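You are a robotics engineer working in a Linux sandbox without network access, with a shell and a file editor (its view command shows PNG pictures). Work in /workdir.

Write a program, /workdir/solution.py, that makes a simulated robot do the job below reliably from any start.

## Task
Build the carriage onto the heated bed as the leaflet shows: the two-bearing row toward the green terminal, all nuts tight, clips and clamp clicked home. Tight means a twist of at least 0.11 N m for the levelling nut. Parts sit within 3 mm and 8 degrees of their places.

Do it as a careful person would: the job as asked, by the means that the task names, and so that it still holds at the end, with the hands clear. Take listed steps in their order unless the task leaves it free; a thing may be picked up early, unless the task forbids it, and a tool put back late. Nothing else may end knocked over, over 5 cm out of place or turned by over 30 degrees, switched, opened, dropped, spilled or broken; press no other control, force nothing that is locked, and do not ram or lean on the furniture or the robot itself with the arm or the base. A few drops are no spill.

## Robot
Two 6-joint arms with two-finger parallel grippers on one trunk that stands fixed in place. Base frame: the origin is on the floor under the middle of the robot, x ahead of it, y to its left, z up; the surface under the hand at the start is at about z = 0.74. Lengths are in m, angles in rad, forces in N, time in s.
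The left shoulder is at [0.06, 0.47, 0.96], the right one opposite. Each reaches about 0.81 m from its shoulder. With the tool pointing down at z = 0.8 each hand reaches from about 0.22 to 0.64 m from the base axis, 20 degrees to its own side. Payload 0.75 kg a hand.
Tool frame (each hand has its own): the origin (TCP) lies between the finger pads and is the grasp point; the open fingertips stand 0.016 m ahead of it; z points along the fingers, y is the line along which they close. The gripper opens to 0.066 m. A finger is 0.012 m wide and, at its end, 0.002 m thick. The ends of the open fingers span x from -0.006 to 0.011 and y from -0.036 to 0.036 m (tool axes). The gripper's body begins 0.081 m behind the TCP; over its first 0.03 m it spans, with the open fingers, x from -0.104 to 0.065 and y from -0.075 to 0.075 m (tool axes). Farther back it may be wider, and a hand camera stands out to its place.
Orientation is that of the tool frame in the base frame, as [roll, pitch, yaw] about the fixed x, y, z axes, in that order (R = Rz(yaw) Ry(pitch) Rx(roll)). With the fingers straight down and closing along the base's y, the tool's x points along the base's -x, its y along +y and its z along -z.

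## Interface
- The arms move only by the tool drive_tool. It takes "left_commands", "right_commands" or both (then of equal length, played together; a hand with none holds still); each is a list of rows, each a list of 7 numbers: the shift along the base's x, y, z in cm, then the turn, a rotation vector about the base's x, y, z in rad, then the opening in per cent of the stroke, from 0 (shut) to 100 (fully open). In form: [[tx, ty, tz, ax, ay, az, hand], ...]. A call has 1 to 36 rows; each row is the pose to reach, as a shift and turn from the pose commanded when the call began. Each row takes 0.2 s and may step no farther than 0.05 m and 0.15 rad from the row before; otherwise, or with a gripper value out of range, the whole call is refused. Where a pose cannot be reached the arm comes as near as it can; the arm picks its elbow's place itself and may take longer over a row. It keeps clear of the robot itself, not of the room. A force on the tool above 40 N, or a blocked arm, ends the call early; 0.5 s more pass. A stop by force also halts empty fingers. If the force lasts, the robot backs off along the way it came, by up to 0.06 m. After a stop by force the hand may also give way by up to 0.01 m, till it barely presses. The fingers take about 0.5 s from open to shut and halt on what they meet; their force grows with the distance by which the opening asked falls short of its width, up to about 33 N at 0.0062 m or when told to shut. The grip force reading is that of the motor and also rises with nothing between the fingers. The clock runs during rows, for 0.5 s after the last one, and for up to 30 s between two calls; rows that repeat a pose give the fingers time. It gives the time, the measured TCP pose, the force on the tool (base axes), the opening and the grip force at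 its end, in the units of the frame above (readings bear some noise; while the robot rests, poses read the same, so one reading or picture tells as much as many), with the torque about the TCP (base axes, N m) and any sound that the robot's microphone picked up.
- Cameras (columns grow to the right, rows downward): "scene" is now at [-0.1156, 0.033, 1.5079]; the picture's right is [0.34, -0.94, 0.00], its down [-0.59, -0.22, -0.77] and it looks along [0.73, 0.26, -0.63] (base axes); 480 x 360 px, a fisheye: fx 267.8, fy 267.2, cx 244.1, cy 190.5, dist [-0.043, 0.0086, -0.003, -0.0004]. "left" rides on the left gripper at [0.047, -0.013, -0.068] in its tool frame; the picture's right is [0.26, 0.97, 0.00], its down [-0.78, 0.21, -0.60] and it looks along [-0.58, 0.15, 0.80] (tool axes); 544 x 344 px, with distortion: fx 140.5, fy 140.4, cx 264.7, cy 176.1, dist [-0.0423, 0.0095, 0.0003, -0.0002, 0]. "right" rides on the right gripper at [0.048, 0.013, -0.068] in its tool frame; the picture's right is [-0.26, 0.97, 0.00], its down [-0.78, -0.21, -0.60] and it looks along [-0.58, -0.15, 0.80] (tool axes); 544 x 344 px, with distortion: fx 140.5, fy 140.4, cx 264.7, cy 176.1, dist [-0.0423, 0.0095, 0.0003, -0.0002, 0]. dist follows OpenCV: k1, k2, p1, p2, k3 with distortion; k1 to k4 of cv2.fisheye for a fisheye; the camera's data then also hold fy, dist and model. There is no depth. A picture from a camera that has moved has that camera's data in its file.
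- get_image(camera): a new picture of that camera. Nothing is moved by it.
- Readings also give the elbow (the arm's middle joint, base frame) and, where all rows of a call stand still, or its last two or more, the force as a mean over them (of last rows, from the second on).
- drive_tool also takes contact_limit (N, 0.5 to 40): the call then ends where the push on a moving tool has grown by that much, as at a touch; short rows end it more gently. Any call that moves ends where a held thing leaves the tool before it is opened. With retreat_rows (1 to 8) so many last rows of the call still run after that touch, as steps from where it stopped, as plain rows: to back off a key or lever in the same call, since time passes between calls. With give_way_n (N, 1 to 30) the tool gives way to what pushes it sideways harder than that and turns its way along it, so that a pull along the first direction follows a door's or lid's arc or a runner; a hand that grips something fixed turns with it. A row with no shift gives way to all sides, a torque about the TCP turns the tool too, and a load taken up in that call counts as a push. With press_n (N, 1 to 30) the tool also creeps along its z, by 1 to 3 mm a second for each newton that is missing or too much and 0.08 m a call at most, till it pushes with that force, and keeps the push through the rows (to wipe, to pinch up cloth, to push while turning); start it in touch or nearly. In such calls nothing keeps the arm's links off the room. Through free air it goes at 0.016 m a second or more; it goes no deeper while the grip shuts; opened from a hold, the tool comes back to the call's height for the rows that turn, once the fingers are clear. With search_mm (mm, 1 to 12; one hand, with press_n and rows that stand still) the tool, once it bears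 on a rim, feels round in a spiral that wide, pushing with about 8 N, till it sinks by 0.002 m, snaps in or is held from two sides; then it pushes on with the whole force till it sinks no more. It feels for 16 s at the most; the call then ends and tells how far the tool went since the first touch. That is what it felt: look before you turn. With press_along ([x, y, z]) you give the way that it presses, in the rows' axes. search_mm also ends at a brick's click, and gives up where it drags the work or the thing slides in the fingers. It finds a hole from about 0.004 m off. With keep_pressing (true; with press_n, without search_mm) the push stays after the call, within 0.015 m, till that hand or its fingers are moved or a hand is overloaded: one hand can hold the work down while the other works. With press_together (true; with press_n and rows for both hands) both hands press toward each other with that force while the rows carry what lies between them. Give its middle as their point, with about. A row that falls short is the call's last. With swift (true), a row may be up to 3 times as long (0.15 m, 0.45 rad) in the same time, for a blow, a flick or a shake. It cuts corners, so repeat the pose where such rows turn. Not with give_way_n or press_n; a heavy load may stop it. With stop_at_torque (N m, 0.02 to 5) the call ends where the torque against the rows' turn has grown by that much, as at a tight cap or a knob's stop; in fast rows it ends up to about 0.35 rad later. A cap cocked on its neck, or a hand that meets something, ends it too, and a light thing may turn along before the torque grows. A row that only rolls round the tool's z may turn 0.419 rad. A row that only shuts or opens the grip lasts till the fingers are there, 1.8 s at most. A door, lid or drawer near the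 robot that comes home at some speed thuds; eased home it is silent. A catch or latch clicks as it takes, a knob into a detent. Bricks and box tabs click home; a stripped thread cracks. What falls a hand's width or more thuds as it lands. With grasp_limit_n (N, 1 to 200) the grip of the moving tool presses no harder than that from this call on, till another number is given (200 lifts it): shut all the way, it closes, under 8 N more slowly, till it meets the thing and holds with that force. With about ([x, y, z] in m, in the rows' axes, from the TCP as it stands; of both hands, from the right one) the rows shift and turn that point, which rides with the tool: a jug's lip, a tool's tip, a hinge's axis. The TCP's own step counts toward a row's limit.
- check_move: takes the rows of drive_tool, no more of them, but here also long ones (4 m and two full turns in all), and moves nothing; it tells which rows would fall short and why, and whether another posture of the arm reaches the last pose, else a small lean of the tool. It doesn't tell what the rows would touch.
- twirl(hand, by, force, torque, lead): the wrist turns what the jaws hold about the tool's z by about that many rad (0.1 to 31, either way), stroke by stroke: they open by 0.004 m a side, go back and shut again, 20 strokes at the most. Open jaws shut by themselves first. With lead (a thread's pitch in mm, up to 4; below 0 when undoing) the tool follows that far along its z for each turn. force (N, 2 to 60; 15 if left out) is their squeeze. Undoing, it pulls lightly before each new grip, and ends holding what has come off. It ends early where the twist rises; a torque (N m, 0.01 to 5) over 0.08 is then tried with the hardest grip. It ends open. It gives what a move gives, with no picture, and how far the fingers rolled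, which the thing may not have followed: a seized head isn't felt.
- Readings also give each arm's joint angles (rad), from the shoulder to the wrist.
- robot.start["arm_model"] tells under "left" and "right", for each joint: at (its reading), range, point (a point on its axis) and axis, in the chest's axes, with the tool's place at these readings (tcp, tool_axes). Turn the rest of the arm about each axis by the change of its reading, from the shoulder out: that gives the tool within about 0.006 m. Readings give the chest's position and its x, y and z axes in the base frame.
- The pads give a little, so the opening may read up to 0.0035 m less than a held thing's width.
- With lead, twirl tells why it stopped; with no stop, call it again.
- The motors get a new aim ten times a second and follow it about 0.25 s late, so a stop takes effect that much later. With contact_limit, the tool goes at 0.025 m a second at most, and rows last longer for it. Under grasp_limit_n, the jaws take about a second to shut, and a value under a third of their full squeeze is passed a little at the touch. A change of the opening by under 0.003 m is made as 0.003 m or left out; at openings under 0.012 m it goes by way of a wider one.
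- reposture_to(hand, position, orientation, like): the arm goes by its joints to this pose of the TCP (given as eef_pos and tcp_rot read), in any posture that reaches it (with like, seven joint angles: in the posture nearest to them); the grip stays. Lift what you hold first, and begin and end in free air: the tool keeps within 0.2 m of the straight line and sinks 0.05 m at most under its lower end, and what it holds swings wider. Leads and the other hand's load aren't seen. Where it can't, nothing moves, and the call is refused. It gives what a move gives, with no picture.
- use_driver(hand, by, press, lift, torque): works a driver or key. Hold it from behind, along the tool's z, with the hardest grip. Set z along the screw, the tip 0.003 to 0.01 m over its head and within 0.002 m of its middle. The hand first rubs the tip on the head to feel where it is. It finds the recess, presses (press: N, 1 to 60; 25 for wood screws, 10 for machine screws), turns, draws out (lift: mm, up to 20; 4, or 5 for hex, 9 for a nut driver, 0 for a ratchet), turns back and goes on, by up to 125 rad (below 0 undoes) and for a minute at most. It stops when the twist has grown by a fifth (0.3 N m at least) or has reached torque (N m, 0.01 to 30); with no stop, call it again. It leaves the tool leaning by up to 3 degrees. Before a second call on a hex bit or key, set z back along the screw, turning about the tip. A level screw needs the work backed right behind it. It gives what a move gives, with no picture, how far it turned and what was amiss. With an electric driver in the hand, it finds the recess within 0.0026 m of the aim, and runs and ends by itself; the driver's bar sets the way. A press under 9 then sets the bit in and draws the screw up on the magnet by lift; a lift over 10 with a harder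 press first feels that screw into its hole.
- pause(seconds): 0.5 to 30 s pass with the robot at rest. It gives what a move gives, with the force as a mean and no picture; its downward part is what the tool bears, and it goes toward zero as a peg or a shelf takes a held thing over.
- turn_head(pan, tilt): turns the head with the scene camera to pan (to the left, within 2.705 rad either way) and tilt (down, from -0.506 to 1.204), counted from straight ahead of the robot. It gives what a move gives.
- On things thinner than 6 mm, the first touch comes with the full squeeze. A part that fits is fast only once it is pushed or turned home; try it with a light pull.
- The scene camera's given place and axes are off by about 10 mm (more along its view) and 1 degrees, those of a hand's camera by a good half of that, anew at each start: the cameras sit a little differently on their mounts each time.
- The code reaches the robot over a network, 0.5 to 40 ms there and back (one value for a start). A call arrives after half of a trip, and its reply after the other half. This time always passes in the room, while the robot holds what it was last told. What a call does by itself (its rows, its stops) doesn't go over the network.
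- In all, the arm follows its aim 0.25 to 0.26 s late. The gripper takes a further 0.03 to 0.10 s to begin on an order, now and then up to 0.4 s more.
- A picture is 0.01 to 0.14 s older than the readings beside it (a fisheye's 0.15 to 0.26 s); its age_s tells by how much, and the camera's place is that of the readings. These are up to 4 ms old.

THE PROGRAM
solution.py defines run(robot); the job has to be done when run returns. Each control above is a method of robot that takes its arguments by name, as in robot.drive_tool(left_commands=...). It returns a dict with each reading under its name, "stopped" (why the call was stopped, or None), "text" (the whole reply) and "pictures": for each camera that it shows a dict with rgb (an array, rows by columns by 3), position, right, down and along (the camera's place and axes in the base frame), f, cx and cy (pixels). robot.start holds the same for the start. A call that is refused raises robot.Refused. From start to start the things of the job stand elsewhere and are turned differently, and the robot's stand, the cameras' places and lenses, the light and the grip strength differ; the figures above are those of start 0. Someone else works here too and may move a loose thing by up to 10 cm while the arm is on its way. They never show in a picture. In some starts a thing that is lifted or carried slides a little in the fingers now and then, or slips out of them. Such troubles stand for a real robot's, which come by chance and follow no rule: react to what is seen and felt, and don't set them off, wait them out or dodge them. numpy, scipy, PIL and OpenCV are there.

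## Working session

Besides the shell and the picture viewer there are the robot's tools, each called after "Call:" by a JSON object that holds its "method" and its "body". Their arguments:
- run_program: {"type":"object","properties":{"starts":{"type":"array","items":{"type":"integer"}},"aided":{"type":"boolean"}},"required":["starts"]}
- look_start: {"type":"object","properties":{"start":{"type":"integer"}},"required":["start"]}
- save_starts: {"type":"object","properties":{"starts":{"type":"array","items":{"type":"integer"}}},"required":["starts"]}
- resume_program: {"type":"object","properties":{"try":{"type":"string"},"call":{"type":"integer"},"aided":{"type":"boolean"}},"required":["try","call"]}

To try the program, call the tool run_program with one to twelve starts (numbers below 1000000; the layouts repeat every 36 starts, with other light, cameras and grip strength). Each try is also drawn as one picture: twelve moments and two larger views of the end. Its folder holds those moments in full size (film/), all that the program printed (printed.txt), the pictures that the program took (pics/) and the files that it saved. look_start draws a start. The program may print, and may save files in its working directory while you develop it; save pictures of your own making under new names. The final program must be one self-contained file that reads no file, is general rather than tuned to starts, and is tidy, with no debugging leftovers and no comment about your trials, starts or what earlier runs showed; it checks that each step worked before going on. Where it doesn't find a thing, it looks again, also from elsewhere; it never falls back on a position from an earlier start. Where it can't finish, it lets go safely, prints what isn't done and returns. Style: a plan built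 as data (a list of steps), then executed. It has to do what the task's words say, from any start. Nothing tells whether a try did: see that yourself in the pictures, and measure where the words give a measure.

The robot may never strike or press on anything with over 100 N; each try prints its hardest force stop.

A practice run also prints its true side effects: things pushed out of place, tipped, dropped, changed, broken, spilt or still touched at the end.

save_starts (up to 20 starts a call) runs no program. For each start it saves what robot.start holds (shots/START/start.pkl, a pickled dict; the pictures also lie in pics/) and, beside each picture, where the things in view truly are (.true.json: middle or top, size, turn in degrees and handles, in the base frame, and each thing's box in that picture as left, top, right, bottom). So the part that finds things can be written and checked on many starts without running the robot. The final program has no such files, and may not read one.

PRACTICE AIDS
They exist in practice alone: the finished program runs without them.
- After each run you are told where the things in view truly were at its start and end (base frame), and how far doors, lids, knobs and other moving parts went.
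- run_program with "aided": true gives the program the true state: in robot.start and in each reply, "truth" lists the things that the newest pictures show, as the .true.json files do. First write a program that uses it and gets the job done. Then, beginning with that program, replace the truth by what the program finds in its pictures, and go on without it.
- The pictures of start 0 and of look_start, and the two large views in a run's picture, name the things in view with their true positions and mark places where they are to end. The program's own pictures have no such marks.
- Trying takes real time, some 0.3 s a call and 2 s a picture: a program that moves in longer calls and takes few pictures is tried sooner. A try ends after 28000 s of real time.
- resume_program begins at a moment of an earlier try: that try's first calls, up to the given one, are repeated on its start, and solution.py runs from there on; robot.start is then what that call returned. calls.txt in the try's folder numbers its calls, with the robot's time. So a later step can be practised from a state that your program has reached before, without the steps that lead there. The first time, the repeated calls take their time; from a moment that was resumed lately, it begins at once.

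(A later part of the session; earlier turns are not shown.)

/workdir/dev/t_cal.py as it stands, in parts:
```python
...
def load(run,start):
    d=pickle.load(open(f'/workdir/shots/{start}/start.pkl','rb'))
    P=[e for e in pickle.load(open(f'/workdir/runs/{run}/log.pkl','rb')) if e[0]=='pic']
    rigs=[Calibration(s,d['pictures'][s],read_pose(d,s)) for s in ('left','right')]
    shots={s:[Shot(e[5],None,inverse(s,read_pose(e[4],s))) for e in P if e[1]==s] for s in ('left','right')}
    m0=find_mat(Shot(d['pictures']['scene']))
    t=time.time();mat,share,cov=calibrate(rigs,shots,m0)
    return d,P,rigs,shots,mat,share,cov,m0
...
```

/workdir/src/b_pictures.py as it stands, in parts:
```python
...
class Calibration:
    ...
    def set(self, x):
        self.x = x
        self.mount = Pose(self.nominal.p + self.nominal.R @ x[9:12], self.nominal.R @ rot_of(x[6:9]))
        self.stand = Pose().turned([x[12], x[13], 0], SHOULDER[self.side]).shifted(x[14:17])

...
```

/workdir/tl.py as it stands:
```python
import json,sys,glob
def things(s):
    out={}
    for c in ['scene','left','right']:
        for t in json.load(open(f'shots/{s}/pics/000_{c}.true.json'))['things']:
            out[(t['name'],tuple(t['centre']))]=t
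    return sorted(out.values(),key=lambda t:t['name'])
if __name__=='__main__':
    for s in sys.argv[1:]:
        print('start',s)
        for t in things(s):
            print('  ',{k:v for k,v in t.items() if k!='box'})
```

```bash
cd /workdir; python3 dev/lay2.py; python3 tl.py 7 | cut -c1-230; cat runs/030_start7/say.txt | head -40; ls runs/030_start7; cat runs/014_start0/calls.txt | tail -5 | cut -c1-200
```

```text
start 7
   {'name': 'bearing clip', 'centre': [0.406, 0.269, 0.747], 'size': [0.014, 0.029, 0.024], 'yaw': -79.0, 'tilt': 90, 'foot_top_z': [0.74, 0.754]}
   {'name': 'bearing clip', 'centre': [0.378, -0.103, 0.747], 'size': [0.014, 0.029, 0.024], 'yaw': -34.0, 'tilt': 90, 'foot_top_z': [0.74, 0.754]}
   {'name': 'bearing clip', 'centre': [0.323, -0.066, 0.747], 'size': [0.014, 0.029, 0.024], 'yaw': -104.0, 'tilt': 90, 'foot_top_z': [0.74, 0.754]}
   {'name': 'carriage plate', 'centre': [0.561, 0.244, 0.762], 'size': [0.166, 0.166, 0.016], 'yaw': -98.0, 'tilt': 0, 'foot_top_z': [0.754, 0.77]}
   {'name': 'heated bed', 'centre': [0.495, 0.035, 0.76], 'size': [0.18, 0.18, 0.04], 'yaw': -94.0, 'tilt': 0, 'foot_top_z': [0.74, 0.78]}
   {'name': 'levelling nut', 'centre': [0.34, 0.013, 0.748], 'size': [0.039, 0.039, 0.017], 'yaw': -51.0, 'tilt': 0, 'foot_top_z': [0.74, 0.757]}
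   {'name': 'levelling nut', 'centre': [0.725, -0.262, 0.748], 'size': [0.039, 0.039, 0.017], 'yaw': -75.0, 'tilt': 0, 'foot_top_z': [0.74, 0.757]}
   {'name': 'levelling nut', 'centre': [0.624, -0.155, 0.748], 'size': [0.039, 0.039, 0.017], 'yaw': -1.0, 'tilt': 0, 'foot_top_z': [0.74, 0.757]}
   {'name': 'levelling nut', 'centre': [0.53, -0.191, 0.748], 'size': [0.039, 0.039, 0.017], 'yaw': -147.0, 'tilt': 0, 'foot_top_z': [0.74, 0.757]}
   {'name': 'linear bearing', 'centre': [0.386, -0.221, 0.752], 'size': [0.015, 0.015, 0.045], 'yaw': 174.0, 'tilt': 90, 'foot_top_z': [0.745, 0.76]}
   {'name': 'linear bearing', 'centre': [0.426, -0.225, 0.752], 'size': [0.015, 0.015, 0.045], 'yaw': 174.0, 'tilt': 90, 'foot_top_z': [0.745, 0.76]}
   {'name': 'linear bearing', 'centre': [0.466, -0.229, 0.752], 'size': [0.015, 0.015, 0.045], 'yaw': 174.0, 'tilt': 90, 'foot_top_z': [0.745, 0.76]}
   {'name': 'silicone spacer', 'centre': [0.388, 0.313, 0.749], 'size': [0.015, 0.015, 0.018], 'yaw': -128.0, 'tilt': 0, 'foot_top_z': [0.74, 0.758]}
   {'name': 'silicone spacer', 'centre': [0.318, 0.138, 0.749], 'size': [0.015, 0.015, 0.018], 'yaw': 21.0, 'tilt': 0, 'foot_top_z': [0.74, 0.758]}
   {'name': 'silicone spacer', 'centre': [0.301, 0.31, 0.749], 'size': [0.015, 0.015, 0.018], 'yaw': 38.0, 'tilt': 0, 'foot_top_z': [0.74, 0.758]}
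   {'name': 'silicone spacer', 'centre': [0.341, 0.082, 0.749], 'size': [0.015, 0.015, 0.018], 'yaw': -81.0, 'tilt': 0, 'foot_top_z': [0.74, 0.758]}
-0.07834952260607508
clamp [353.4 212.4 746. ] [ 0.8803 -0.4744  0.    ] 0.9957035802510031
clamp [353.3 212.5 746. ] [-0.8821  0.4711  0.    ] 0.9909163875216582
0.10371593340703011
clamp [353.5 212.4 746. ] [ 0.8854 -0.4649  0.    ] 0.9928243440634573
clamp [353.6 212.4 746. ] [-0.8837  0.4681  0.    ] 0.9846725420696599
[291] grip l at [351.3 212.5 759.3] miss [-0.3  0.6 -0.3] [ 0.1  0.2 -0.1] lag [  2. -15.  -9.  -2.  11.  -4.] F [-1.6, 2.7, 1.9] w 0.0296  
([0.403, 0.211, 0.746], -147.0, 90)
0.13587062492691215
clamp [397.9 212.6 746. ] [ 0.5676 -0.8233  0.    ] 0.96868459306942
clamp [398.  212.5 746. ] [-0.5634  0.8262  0.    ] 0.9811696317648589
[300] down l at [391.8 221.7 760.9] miss [ 0.3 -0.5 -1.1] [-0.1 -0.   0.1] lag [  6. -14.  -9.   3.   6.  -6.] F [-4.1, 1.2, 4.4] w 0.0497  
[301] grip l at [393.8 221.5 760.9] miss [-1.7 -0.3 -1.1] [0.2 0.1 0.1] lag [  2. -18.  -4.  -1.   1.  -5.] F [-3.4, 1.7, 3.5] w 0.0291  
inhand (array([-0.7, -0.5, -2.8]), array([0., 0., 0.])) 0.9785802597168667 ([0.405, 0.211, 0.803], -146.0, 90) [401.6 211.6 802.6]
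slack 0.37364298050746403 0.4528876340710093 [-0.9648  0.8464  1.3608  0.973   0.6556  1.5459]
plate (array([-0.2, -0.6,  0.1]), array([ 0.  , -0.  ,  0.08])) 0.9142857142857143 [0.1 0.1 0.1 0.1 0.1 1.8]
[309] in l at [475.9  43.  790.4] miss [-0.2  1.1 -1.5] [ 0.2  0.1 -0. ] lag [  5. -15. -12.  -4.   3.   2.] F [-3.5, 3.9, 2.7] w 0.0291  
(array([ 1.1,  0.4, 12.5]), array([   0.33,    0.27, -179.97])) ([0.496, 0.041, 0.779], 85.0, 1) []
[310] lower l at [476.2  43.2 787.1] miss [-0.5  0.9 -2.2] [ 0.1  0.2 -0.1] lag [  5. -15. -11.  -4.   0.   1.] F [-5.7, 6.4, 5.3] w 0.0291  
(array([0.8, 0.7, 9.3]), array([   0.19,    0.36, -179.89])) ([0.496, 0.042, 0.776], 85.0, 1) []
[312] push 3 l at [476.4  42.9 786.6] miss [-0.7  1.3 -1.7] [0.1 0.6 0. ] lag [  7.  -3.  -3. -20.   1.  11.] F [-5.3, 3.7, 11.5] w 0.0291  
(array([1.2, 1. , 8.8]), array([ -0.04,  -0.89, 179.95])) ([0.496, 0.041, 0.776], 84.0, 1) [([0.496, 0.042, 0.76], -96.0, 0)] []
[313] push 6 l at [476.3  42.9 785.7] miss [-0.6  1.3 -0.8] [-0.1  0.6  0. ] lag [  7.   9.   9. -23.  -3.  10.] F [-5.9, 4.8, 16.1] w 0.0291  
(array([1.2, 0.9, 7.9]), array([  0.29,  -0.88, 179.97])) ([0.496, 0.041, 0.775], 84.0, 1) [([0.496, 0.042, 0.76], -96.0, 0)] ['heard: snap']
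dict_keys(['stopped', 'text', 'clock', 'left_eef_pos', 'left_tcp_rot', 'left_ft_force', 'left_ft_torque', 'left_width', 'left_grasp_force', 'left_joint angles', 'left_elbow', 'right_eef_pos', 'right_tcp_rot', 'right_ft_force', 'right_ft_torque', 'right_width', 'right_grasp_force', 'right_joint angles', 'right_elbow', "left joints allow a turn about the tool's z of", 'chest position', 'chest axes', 'head pan, tilt', 'heard', 'stops so far', 'truth', 'pictures'])
[]
([0.496, 0.041, 0.775], 84.0, 0) []
time drive_tool 27 86.6
time get_image 8 9.0
calls.txt
ck_clamp.pkl
film
film.png
pics
printed.txt
rec.pkl
say.txt
solution.py
114 160.9 s drive_tool
115 161.6 s drive_tool
116 162.4 s drive_tool
117 163.1 s drive_tool
118 164.0 s drive_tool
```

View /tmp/m.png

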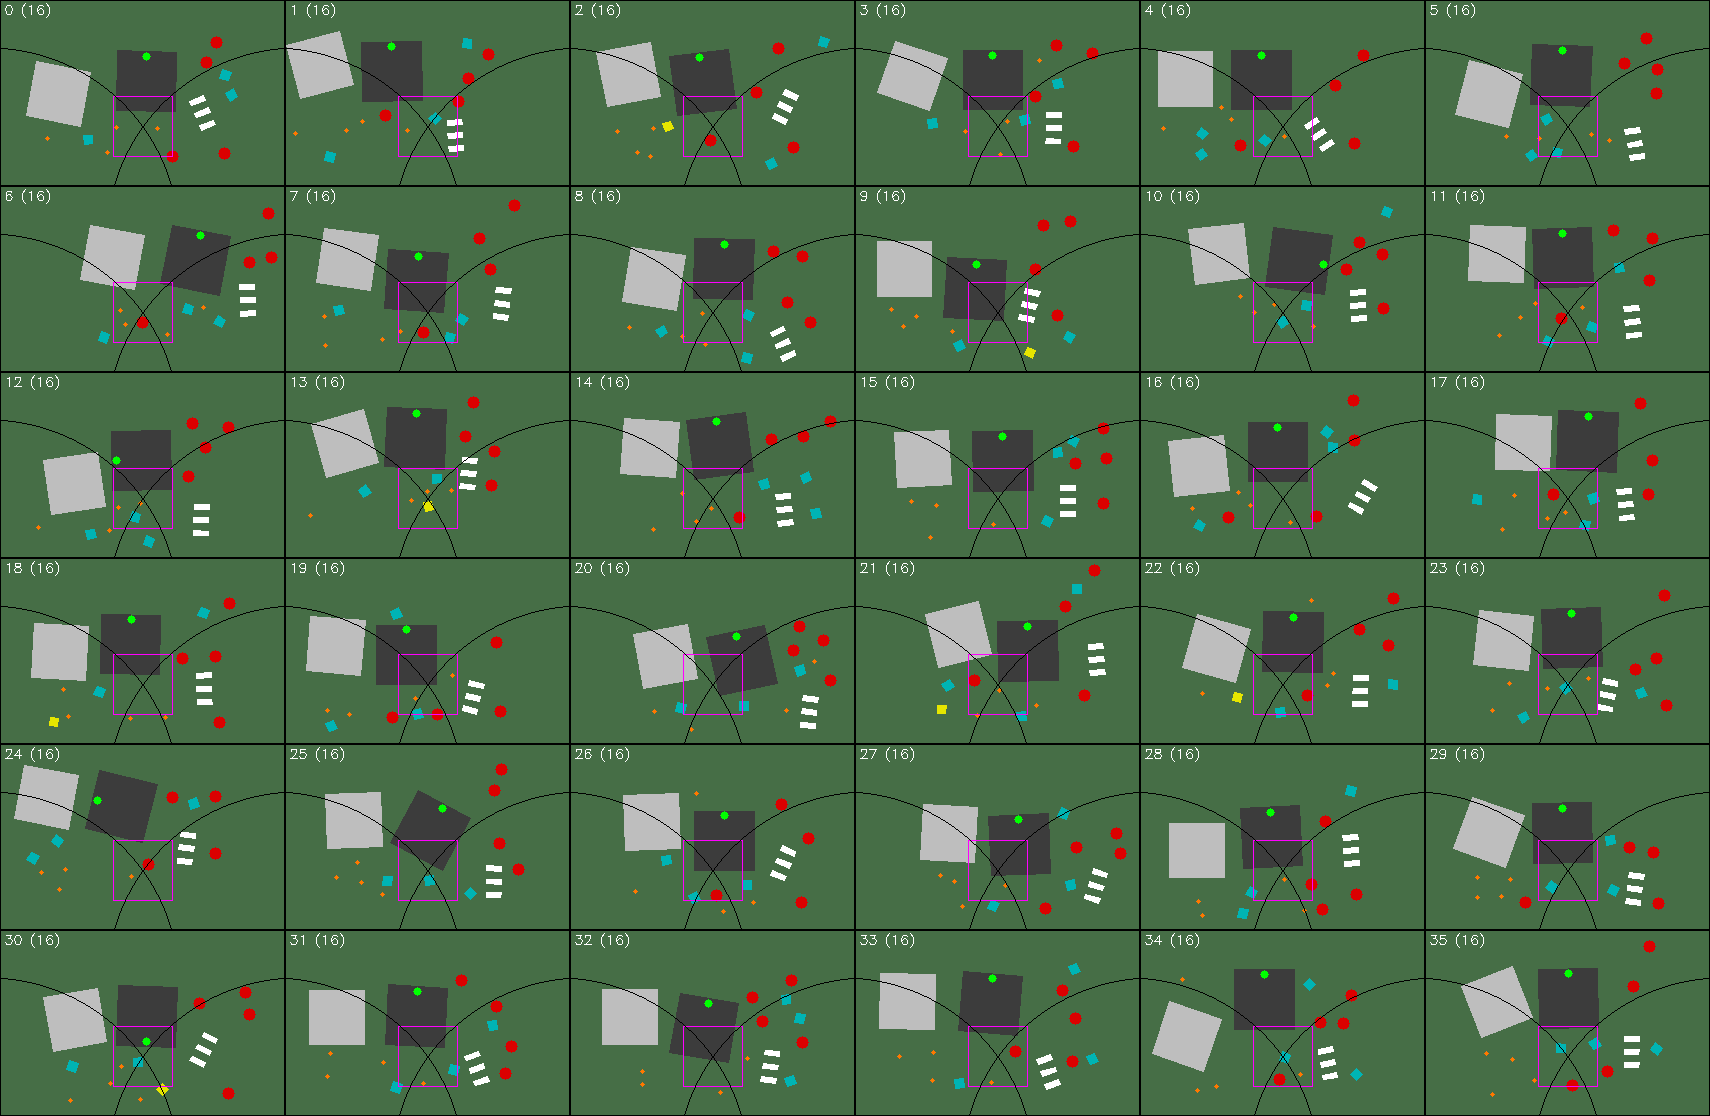

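```bash
cd /workdir; cut -c1-200 runs/029_start7/say.txt | head -36; grep -h placed runs/02*_start7/say.txt | cut -c1-200; grep -h -A1 "tap\|lower" runs/020_start7/say.txt runs/021_start7/say.txt | cut -c1-170 | head -24; python3 - <<'E'
import pickle
s,l=pickle.load(open('/workdir/runs/030_start7/rec.pkl','rb'))
for n,name,kw,r,t in l:
    if r.get('heard'): print(n,repr(r['heard']))
print(l[5][3]['text'][:1500])
E
```

```text
[[-0.      0.9703 -0.2419]
 [-0.     -0.2419 -0.9703]
 [-1.      0.      0.    ]]
clip (array([ 0. ,  0.9, -0.7]), array([ 0.79,  0.  , -0.  ])) 0.9773452506121826
[253] down r at [314.7 -76.4 760.9] miss [ 1.1 -0.2 -0.5] [-0.   0.4 -0.2] lag [  3.  -7. -12.  12.   4.  -5.] F [-2.1, -3.0, 5.0] w 0.0497  
[254] grip r at [315.1 -75.8 761.2] miss [ 0.7 -0.8 -0.9] [-0.1  0.4 -0.2] lag [ 3. -7. -9. 16.  5. -9.] F [-3.4, -4.0, 3.1] w 0.0286  
inhand (array([ 0.2,  0.6, -1.5]), array([ 0.02, -3.99,  0.02])) 0.9829841510649844 ([0.322, -0.065, 0.807], 7.0, 90) [318.6 -62.7 806.7]
slack 0.27677656716134436 0.34747833586738053 [0.8009 0.9432 1.1126 0.5923 0.6448 2.0733]
plate (array([ 0.8,  0.7, -0.1]), array([-0.  , -0.  ,  0.06])) 0.7906976744186046 [0.1 0.1 0.1 0.1 0.1 1.5]
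inhand (array([-0.2, -0.2, -0.9]), array([-0.03,  5.46, -0.02])) 0.9824863084629739 ([0.464, 0.04, 0.803], -95.0, 4) [458.8  40.6 800.7]
[261] in r at [458.7  25.6 800.3] miss [ 0.2  1.3 -0.8] [0.1 0.1 0. ] lag [  3.  -5. -10.  12.  -1.  -7.] F [-2.0, -2.9, 4.3] w 0.0286  
(array([ 1.3, -0. , 20.8]), array([ -0.1 ,  -0.2 , 179.98])) ([0.465, 0.038, 0.787], -95.0, 4) []
[262] lower r at [459.   26.1 800.1] miss [-0.2  0.8 -4.7] [-0.2  0.2  0. ] lag [  4.   1. -11.  11.  -4.  -8.] F [-5.3, -6.6, 7.1] w 0.0286  
(array([ 0.7,  0.3, 20.7]), array([  0.27,  -0.22, 179.97])) ([0.465, 0.038, 0.787], -95.0, 4) []
[263] lower r at [458.2  28.1 793.9] miss [ 0.6 -1.2 -2.4] [-0.1 -0.   0.1] lag [  0.  -7.  -6.  13.  -5. -16.] F [-5.3, -4.9, 3.3] w 0.0286  
(array([-1.1, -0.7, 14.4]), array([  0.16,   0.08, 179.86])) ([0.464, 0.041, 0.781], -95.0, 4) []
[264] lower r at [458.2  28.6 792. ] miss [ 0.6 -1.7 -4.5] [-0.4  0.2 -0.3] lag [ 1. -5. -9.  6. -8. -3.] F [-8.1, -7.6, 6.0] w 0.0286  
(array([-1.8, -0.8, 12.6]), array([  -0.59,    0.19, -179.69])) ([0.464, 0.041, 0.779], -95.0, 4) []
[266] push 5 r at [458.9  28.8 791.6] miss [-0.1 -1.9 -4.1] [-0.6 -0.3 -0.2] lag [ 4. 16. 14. -6. -6. -2.] F [-6.0, -8.9, 16.8] w 0.0286  
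(array([-2. , -0.2, 12.3]), array([  -0.91,   -0.53, -179.8 ])) ([0.465, 0.041, 0.779], -95.0, 3) [([0.494, 0.038, 0.76], -95.0, 0)] []
[267] push 10 r at [458.8  28.9 790.2] miss [ 0.  -2.  -2.7] [-0.7 -0.3  0.1] lag [  3.  41.  26. -14.   9.  -1.] F [2.3, 1.4, 23.5] w 0.0286  
(array([-2.2, -0.3, 10.9]), array([  1.06,   0.6 , 179.92])) ([0.464, 0.041, 0.777], -95.0, 3) [([0.494, 0.038, 0.76], -95.0, 0)] []
[268] push 15 r at [458.9  28.9 790.1] miss [-0.  -2.  -2.6] [-1.  -0.5  0.1] lag [  4.  66.  41. -28.  18.   6.] F [-0.9, -1.9, 32.0] w 0.0286  
(array([-2.3, -0.3, 10.8]), array([  1.45,   0.87, 179.87])) ([0.464, 0.041, 0.777], -95.0, 3) [([0.494, 0.038, 0.76], -95.0, 0)] []
[269] push 20 r at [458.4  27.7 789.8] miss [ 0.4 -0.8 -2.3] [-0.9 -1.   0.1] lag [0. 0. 0. 0. 0. 0.] F [-3.9, -3.7, 1.9] w 0.0286 stopped in row 4 (right hand): the force on the tool passed its limit
(array([-1. , -0.7, 10.5]), array([  1.34,   1.67, 179.86])) ([0.464, 0.04, 0.778], -95.0, 0) [([0.494, 0.038, 0.76], -95.0, 0)] []
[270] push 25 r at [458.4  27.4 789.4] miss [ 0.5 -0.5 -1.9] [-1.5 -1.1  0.6] lag [0. 0. 0. 0. 0. 0.] F [-3.9, -3.1, 1.5] w 0.0286 stopped in row 4 (right hand): the force on the tool passed its limit
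(array([-0.9, -0.7, 10.2]), array([  2.16,   1.97, 179.41])) ([0.464, 0.04, 0.778], -95.0, 0) [([0.494, 0.038, 0.76], -95.0, 0)] []
[271] push 30 r at [457.2  22.8 782.4] miss [1.7 4.1 5.1] [-1.  -2.   0.8] lag [0. 0. 0. 0. 0. 0.] F [-6.4, -7.1, -0.6] w 0.0283 stopped in row 4 (right hand): the force on the tool passed its limit a
(array([ 4. , -1.6,  3.1]), array([  1.26,   3.24, 179.17])) ([0.463, 0.04, 0.78], -95.0, 1) [([0.493, 0.037, 0.76], -95.0, 0)] []
([0.466, 0.041, 0.781], -96.0, 28)
0.694421369206867
clamp [353.8 212.  746. ] [ 0.8876 -0.4605  0.    ] 0.9939053331511968
clamp [353.8 212.  746. ] [-0.8869  0.462   0.    ] 0.9915742671463967
0.6022630147387029
clamp [353.5 211.4 746. ] [ 0.8848 -0.466   0.    ] 0.9792332245029854
[231] placed r at [453.1  42.2 792.8] miss [-0.5 -0.4 -2.4] [-0.4  0.4  0.1] lag [  3.   2. -33.   3.  15.  -6.] F [0.4, 2.5, 3.9] w 0.0442  
[147] tap (0, 0) l at [494.7  38.1 801.6] miss [-1.9  0.9 -6.4] [ 0.4  0.5 -0.2] lag [  3. -11.   2.   0.  -7.   3.] F [-0.7, 1.1, 7.6] w 0.0044  
[148] tap (1.5, 0) l at [496.1  36.7 801.7] miss [-1.8  2.3 -6.5] [ 0.5  0.5 -0.1] lag [  5. -16.  12.   1. -11.   3.] F [5.2, -4.9, 7.0] w 0.0044  
[149] tap (-1.5, 0) l at [491.1  37.7 798.3] miss [ 0.2  1.3 -3.1] [0.3 0.1 0.1] lag [  5. -17.   2.   3.  -9.  -1.] F [-0.7, -1.1, 1.1] w 0.0047  
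[150] tap (0, 1.5) l at [490.9  38.  798.3] miss [ 1.9  2.5 -3.1] [0.4 0.3 0.4] lag [  9. -10. -12.   4.   2.  -5.] F [-3.3, 0.5, 2.5] w 0.0044  
[151] tap (0, -1.5) l at [492.2  35.8 802. ] miss [ 0.6  1.7 -6.8] [ 0.3  0.3 -0.2] lag [ 7. -8. -3.  0. -9.  6.] F [-11.8, 10.0, 6.7] w 0.0044  
truth [([0.497, 0.034, 0.788], -94.0, 0)] [([0.494, 0.036, 0.76], -94.0, 0)]
--
[139] tap (0, 0) l at [489.3  38.2 793.8] miss [-0.1 -0.3 -0.2] [0.  0.  0.1] lag [  3. -18.  -4.   0.  -1.  -6.] F [1.1, -1.4, 0.8] w 0.0044  
[140] lower l at [489.5  38.2 787.9] miss [-0.3 -0.3 -0.3] [-0.1  0.   0.1] lag [  3. -20.   1.  -2.  -5.  -4.] F [0.7, -1.4, 0.6] w 0.0044  
[141] lower l at [489.9  38.1 784. ] miss [-0.7 -0.2 -2.4] [0.  0.1 0.2] lag [  3. -17.   2.  -0.  -7.  -7.] F [-1.9, 1.0, 4.5] w 0.0044  
[142] lower l at [490.   38.  783.9] miss [-0.8 -0.1 -6.3] [0.  0.1 0.2] lag [  3. -11.   4.  -1. -15.  -5.] F [-3.6, 3.3, 9.1] w 0.0044  
truth [([0.495, 0.036, 0.77], -94.0, 0)] [([0.494, 0.036, 0.76], -94.0, 0)]
313 'snap'
clock: 424.4
left_eef_pos: [0.3565, 0.2112, 0.7796]
left_tcp_rot: [-3.134, -0.01, -0.459]
left_ft_force: [1.1, -0.3, 2.9]
left_ft_torque: [0.07, 0.09, -0.04]
left_width: 0.0499
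left_grasp_force: 0.1
left_joint angles: [0.723, 0.469, 0.0, 1.929, -0.014, 0.735, -2.868]
left_elbow: [0.202, 0.345, 1.201]
right_eef_pos: [0.3117, -0.445, 0.9733]
right_tcp_rot: [-3.093, -0.005, 3.128]
right_ft_force: [0.9, 1.0, 0.3]
right_ft_torque: [0.01, 0.01, -0.07]
right_width: 0.0403
right_grasp_force: 0.2
right_joint angles: [0.136, -0.297, 0.0, 2.178, -0.049, 1.274, 0.164]
right_elbow: [0.0301, -0.4739, 1.2641]
left joints allow a turn about the tool's z of: [0.175, -5.934]
chest position: [-0.0, -0.0002, 0.9601]
chest axes: [[1.0, 0.0, 0.0], [0.0, 1.0, 0.0], [0.0, 0.0, 1.0]]
head pan, tilt: [0.0, 0.899]
stops so far: 3, the hardest at 41 N
```

```bash
cd /workdir; grep -l "roll" runs/*/say.txt; cut -c1-210 runs/025_start7/say.txt | grep -v "regrip\|gripped" | head -40; python3 - <<'E'
import pickle,glob
seen=set()
for f in sorted(glob.glob('/workdir/runs/*/rec.pkl')):
    try: s,l=pickle.load(open(f,'rb'))[:2]
    except Exception as e: continue
    for e in l:
        try: n,name,kw,r,t=e
        except: continue
        if isinstance(r,dict) and r.get('stopped'):
            x=[t for t in r['text'].split('\n') if not t.startswith(('left_','right_','chest','head','clock','left joints','right joints','stops so'))]
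            k=r['stopped'][17:]
            if k not in seen: seen.add(k);print(f[14:28],n,x)
E
```

```text
runs/023_start7/say.txt
runs/025_start7/say.txt
  [167] roll t 222.8 q5 2.843 lag 7 tq -0.091 [-0.8 -0.4 14.7] 0.0387 ([0.429, 0.111, 0.778], 158.0, 0) ([0.494, 0.036, 0.76], -94.0)  
nut [425.1 111.3 778.6] [424.9 111.5 778.3] 0.99
  [174] roll t 237.6 q5 2.846 lag 4 tq -0.08 [ 2.6 -0.5  6.4] 0.0387 ([0.43, 0.112, 0.778], -168.0, 0) ([0.494, 0.037, 0.76], -94.0)  
nut [425.6 111.6 778. ] [425.6 111.7 777.9] 0.99
  [181] roll t 252.7 q5 2.846 lag 4 tq -0.151 [ 3.3 -0.9  7.9] 0.0382 ([0.429, 0.113, 0.777], -132.0, 0) ([0.494, 0.037, 0.76], -95.0)  
nut [425.4 112.4 777.3] [425.6 112.1 777.7] 0.99
  [188] roll t 267.2 q5 2.845 lag 5 tq -0.11 [2.2 0.1 9. ] 0.039 ([0.43, 0.113, 0.778], 18.0, 0) ([0.494, 0.038, 0.761], -95.0)  
nut [426.  113.9 776.7] [425.9 114.  776.6] 0.99
  [195] roll t 280.2 q5 2.844 lag 6 tq -0.14 [ 2.4 -0.8  9.8] 0.0385 ([0.43, 0.114, 0.776], 55.0, 0) ([0.494, 0.038, 0.76], -95.0)  
nut [426.5 114.2 776.1] [426.3 114.4 775.8] 0.99
  [202] roll t 291.8 q5 2.843 lag 7 tq -0.141 [ 0.7 -1.5  9.4] 0.0382 ([0.43, 0.113, 0.776], 90.0, 0) ([0.493, 0.038, 0.76], -95.0)  
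nut [425.1 114.  775.4] [425.2 113.9 775.6] 0.99
  [209] roll t 304.9 q5 2.843 lag 7 tq -0.1 [ 1.8 -0.1 10.2] 0.0382 ([0.429, 0.114, 0.775], 124.0, 0) ([0.493, 0.038, 0.76], -95.0)  
nut [425.2 114.8 774.8] [425.3 114.7 775. ] 0.99
  [216] fine t 314.1 q5 -2.558 lag 10 tq -0.121 [ 0.3 -1.2  9.9] 0.0385 ([0.43, 0.115, 0.775], 107.0, 0) ([0.493, 0.038, 0.76], -95.0)  
  [217] fine t 315.2 q5 -2.255 lag 7 tq -0.121 [-0.1 -1.3  9.9] 0.0385 ([0.43, 0.115, 0.775], 90.0, 0) ([0.493, 0.038, 0.76], -95.0)  
  [218] fine t 316.3 q5 -1.955 lag 6 tq -0.1 [-0.5 -1.2  9.7] 0.0385 ([0.43, 0.115, 0.775], 73.0, 0) ([0.493, 0.038, 0.76], -95.0)  
  [219] fine t 317.4 q5 -1.654 lag 6 tq -0.15 [-0.9 -1.1  9.7] 0.0385 ([0.43, 0.114, 0.775], 56.0, 0) ([0.493, 0.038, 0.76], -95.0)  
  [220] fine t 318.5 q5 -1.350 lag 2 tq -0.11 [-1.  -0.9  9.7] 0.0385 ([0.43, 0.114, 0.775], 38.0, 0) ([0.493, 0.038, 0.76], -95.0)  
  [221] fine t 319.7 q5 -1.049 lag 1 tq -0.08 [-1.1 -0.9  9.7] 0.0385 ([0.43, 0.114, 0.775], 21.0, 0) ([0.493, 0.038, 0.76], -95.0)  
  [222] fine t 320.8 q5 -0.746 lag -2 tq -0.12 [-1.1 -0.5  9.7] 0.0385 ([0.43, 0.114, 0.775], 4.0, 0) ([0.493, 0.038, 0.76], -95.0)  
  [223] fine t 321.9 q5 -0.447 lag -1 tq -0.13 [-0.9  0.2  9.6] 0.0385 ([0.43, 0.114, 0.774], -13.0, 0) ([0.493, 0.038, 0.76], -95.0)  
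  [224] fine t 323.0 q5 -0.147 lag -2 tq -0.16 [-0.7  0.5  9.6] 0.0385 ([0.43, 0.114, 0.774], -31.0, 0) ([0.493, 0.038, 0.76], -95.0)  
  [225] fine t 324.1 q5 0.146 lag 5 tq -0.171 [-0.7  0.7  9.7] 0.0385 ([0.43, 0.114, 0.774], -47.0, 0) ([0.493, 0.038, 0.76], -95.0)  
  [226] fine t 325.2 q5 0.448 lag 4 tq -0.28 [-0.3  1.   9.7] 0.0385 ([0.43, 0.114, 0.774], -65.0, 0) ([0.493, 0.038, 0.76], -95.0)  
  [227] fine t 326.4 q5 0.746 lag 5 tq -0.37 [0.3 1.2 9.7] 0.0387 ([0.43, 0.114, 0.774], -79.0, 0) ([0.494, 0.038, 0.76], -95.0)  
time get_image 7 6.5
time drive_tool 54 196.8
015_start7/rec 92 ['the left tool went since the first touch: [0.0032, 0.0023, -0.0359]', 'stopped in row 2 (left hand): it sank and bears again, or is held from two sides; the commanded pose is now the measured one']
023_start7/rec 167 ['fingers rolled: 2.618', 'strokes: 4', 'stopped: the twist at the wrist rose to the torque asked for']
023_start7/rec 169 ['fingers rolled: 0.035', 'strokes: 3', 'stopped: the arm has no room for the strokes']
024_start7/rec 244 ['stopped in row 3 (left hand): the held thing left the tool; the commanded pose is now the measured one']
027_start7/rec 225 ['stopped in row 3 (right hand): the held thing left the tool; the commanded pose is now the measured one']
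029_start7/rec 269 ['stopped in row 4 (right hand): the force on the tool passed its limit at 40 N (the readings are from after the stop); the commanded pose is now the measured one']
029_start7/rec 271 ['heard: pop', 'stopped in row 4 (right hand): the force on the tool passed its limit at 41 N (the readings are from after the stop); the commanded pose is now the measured one']
```

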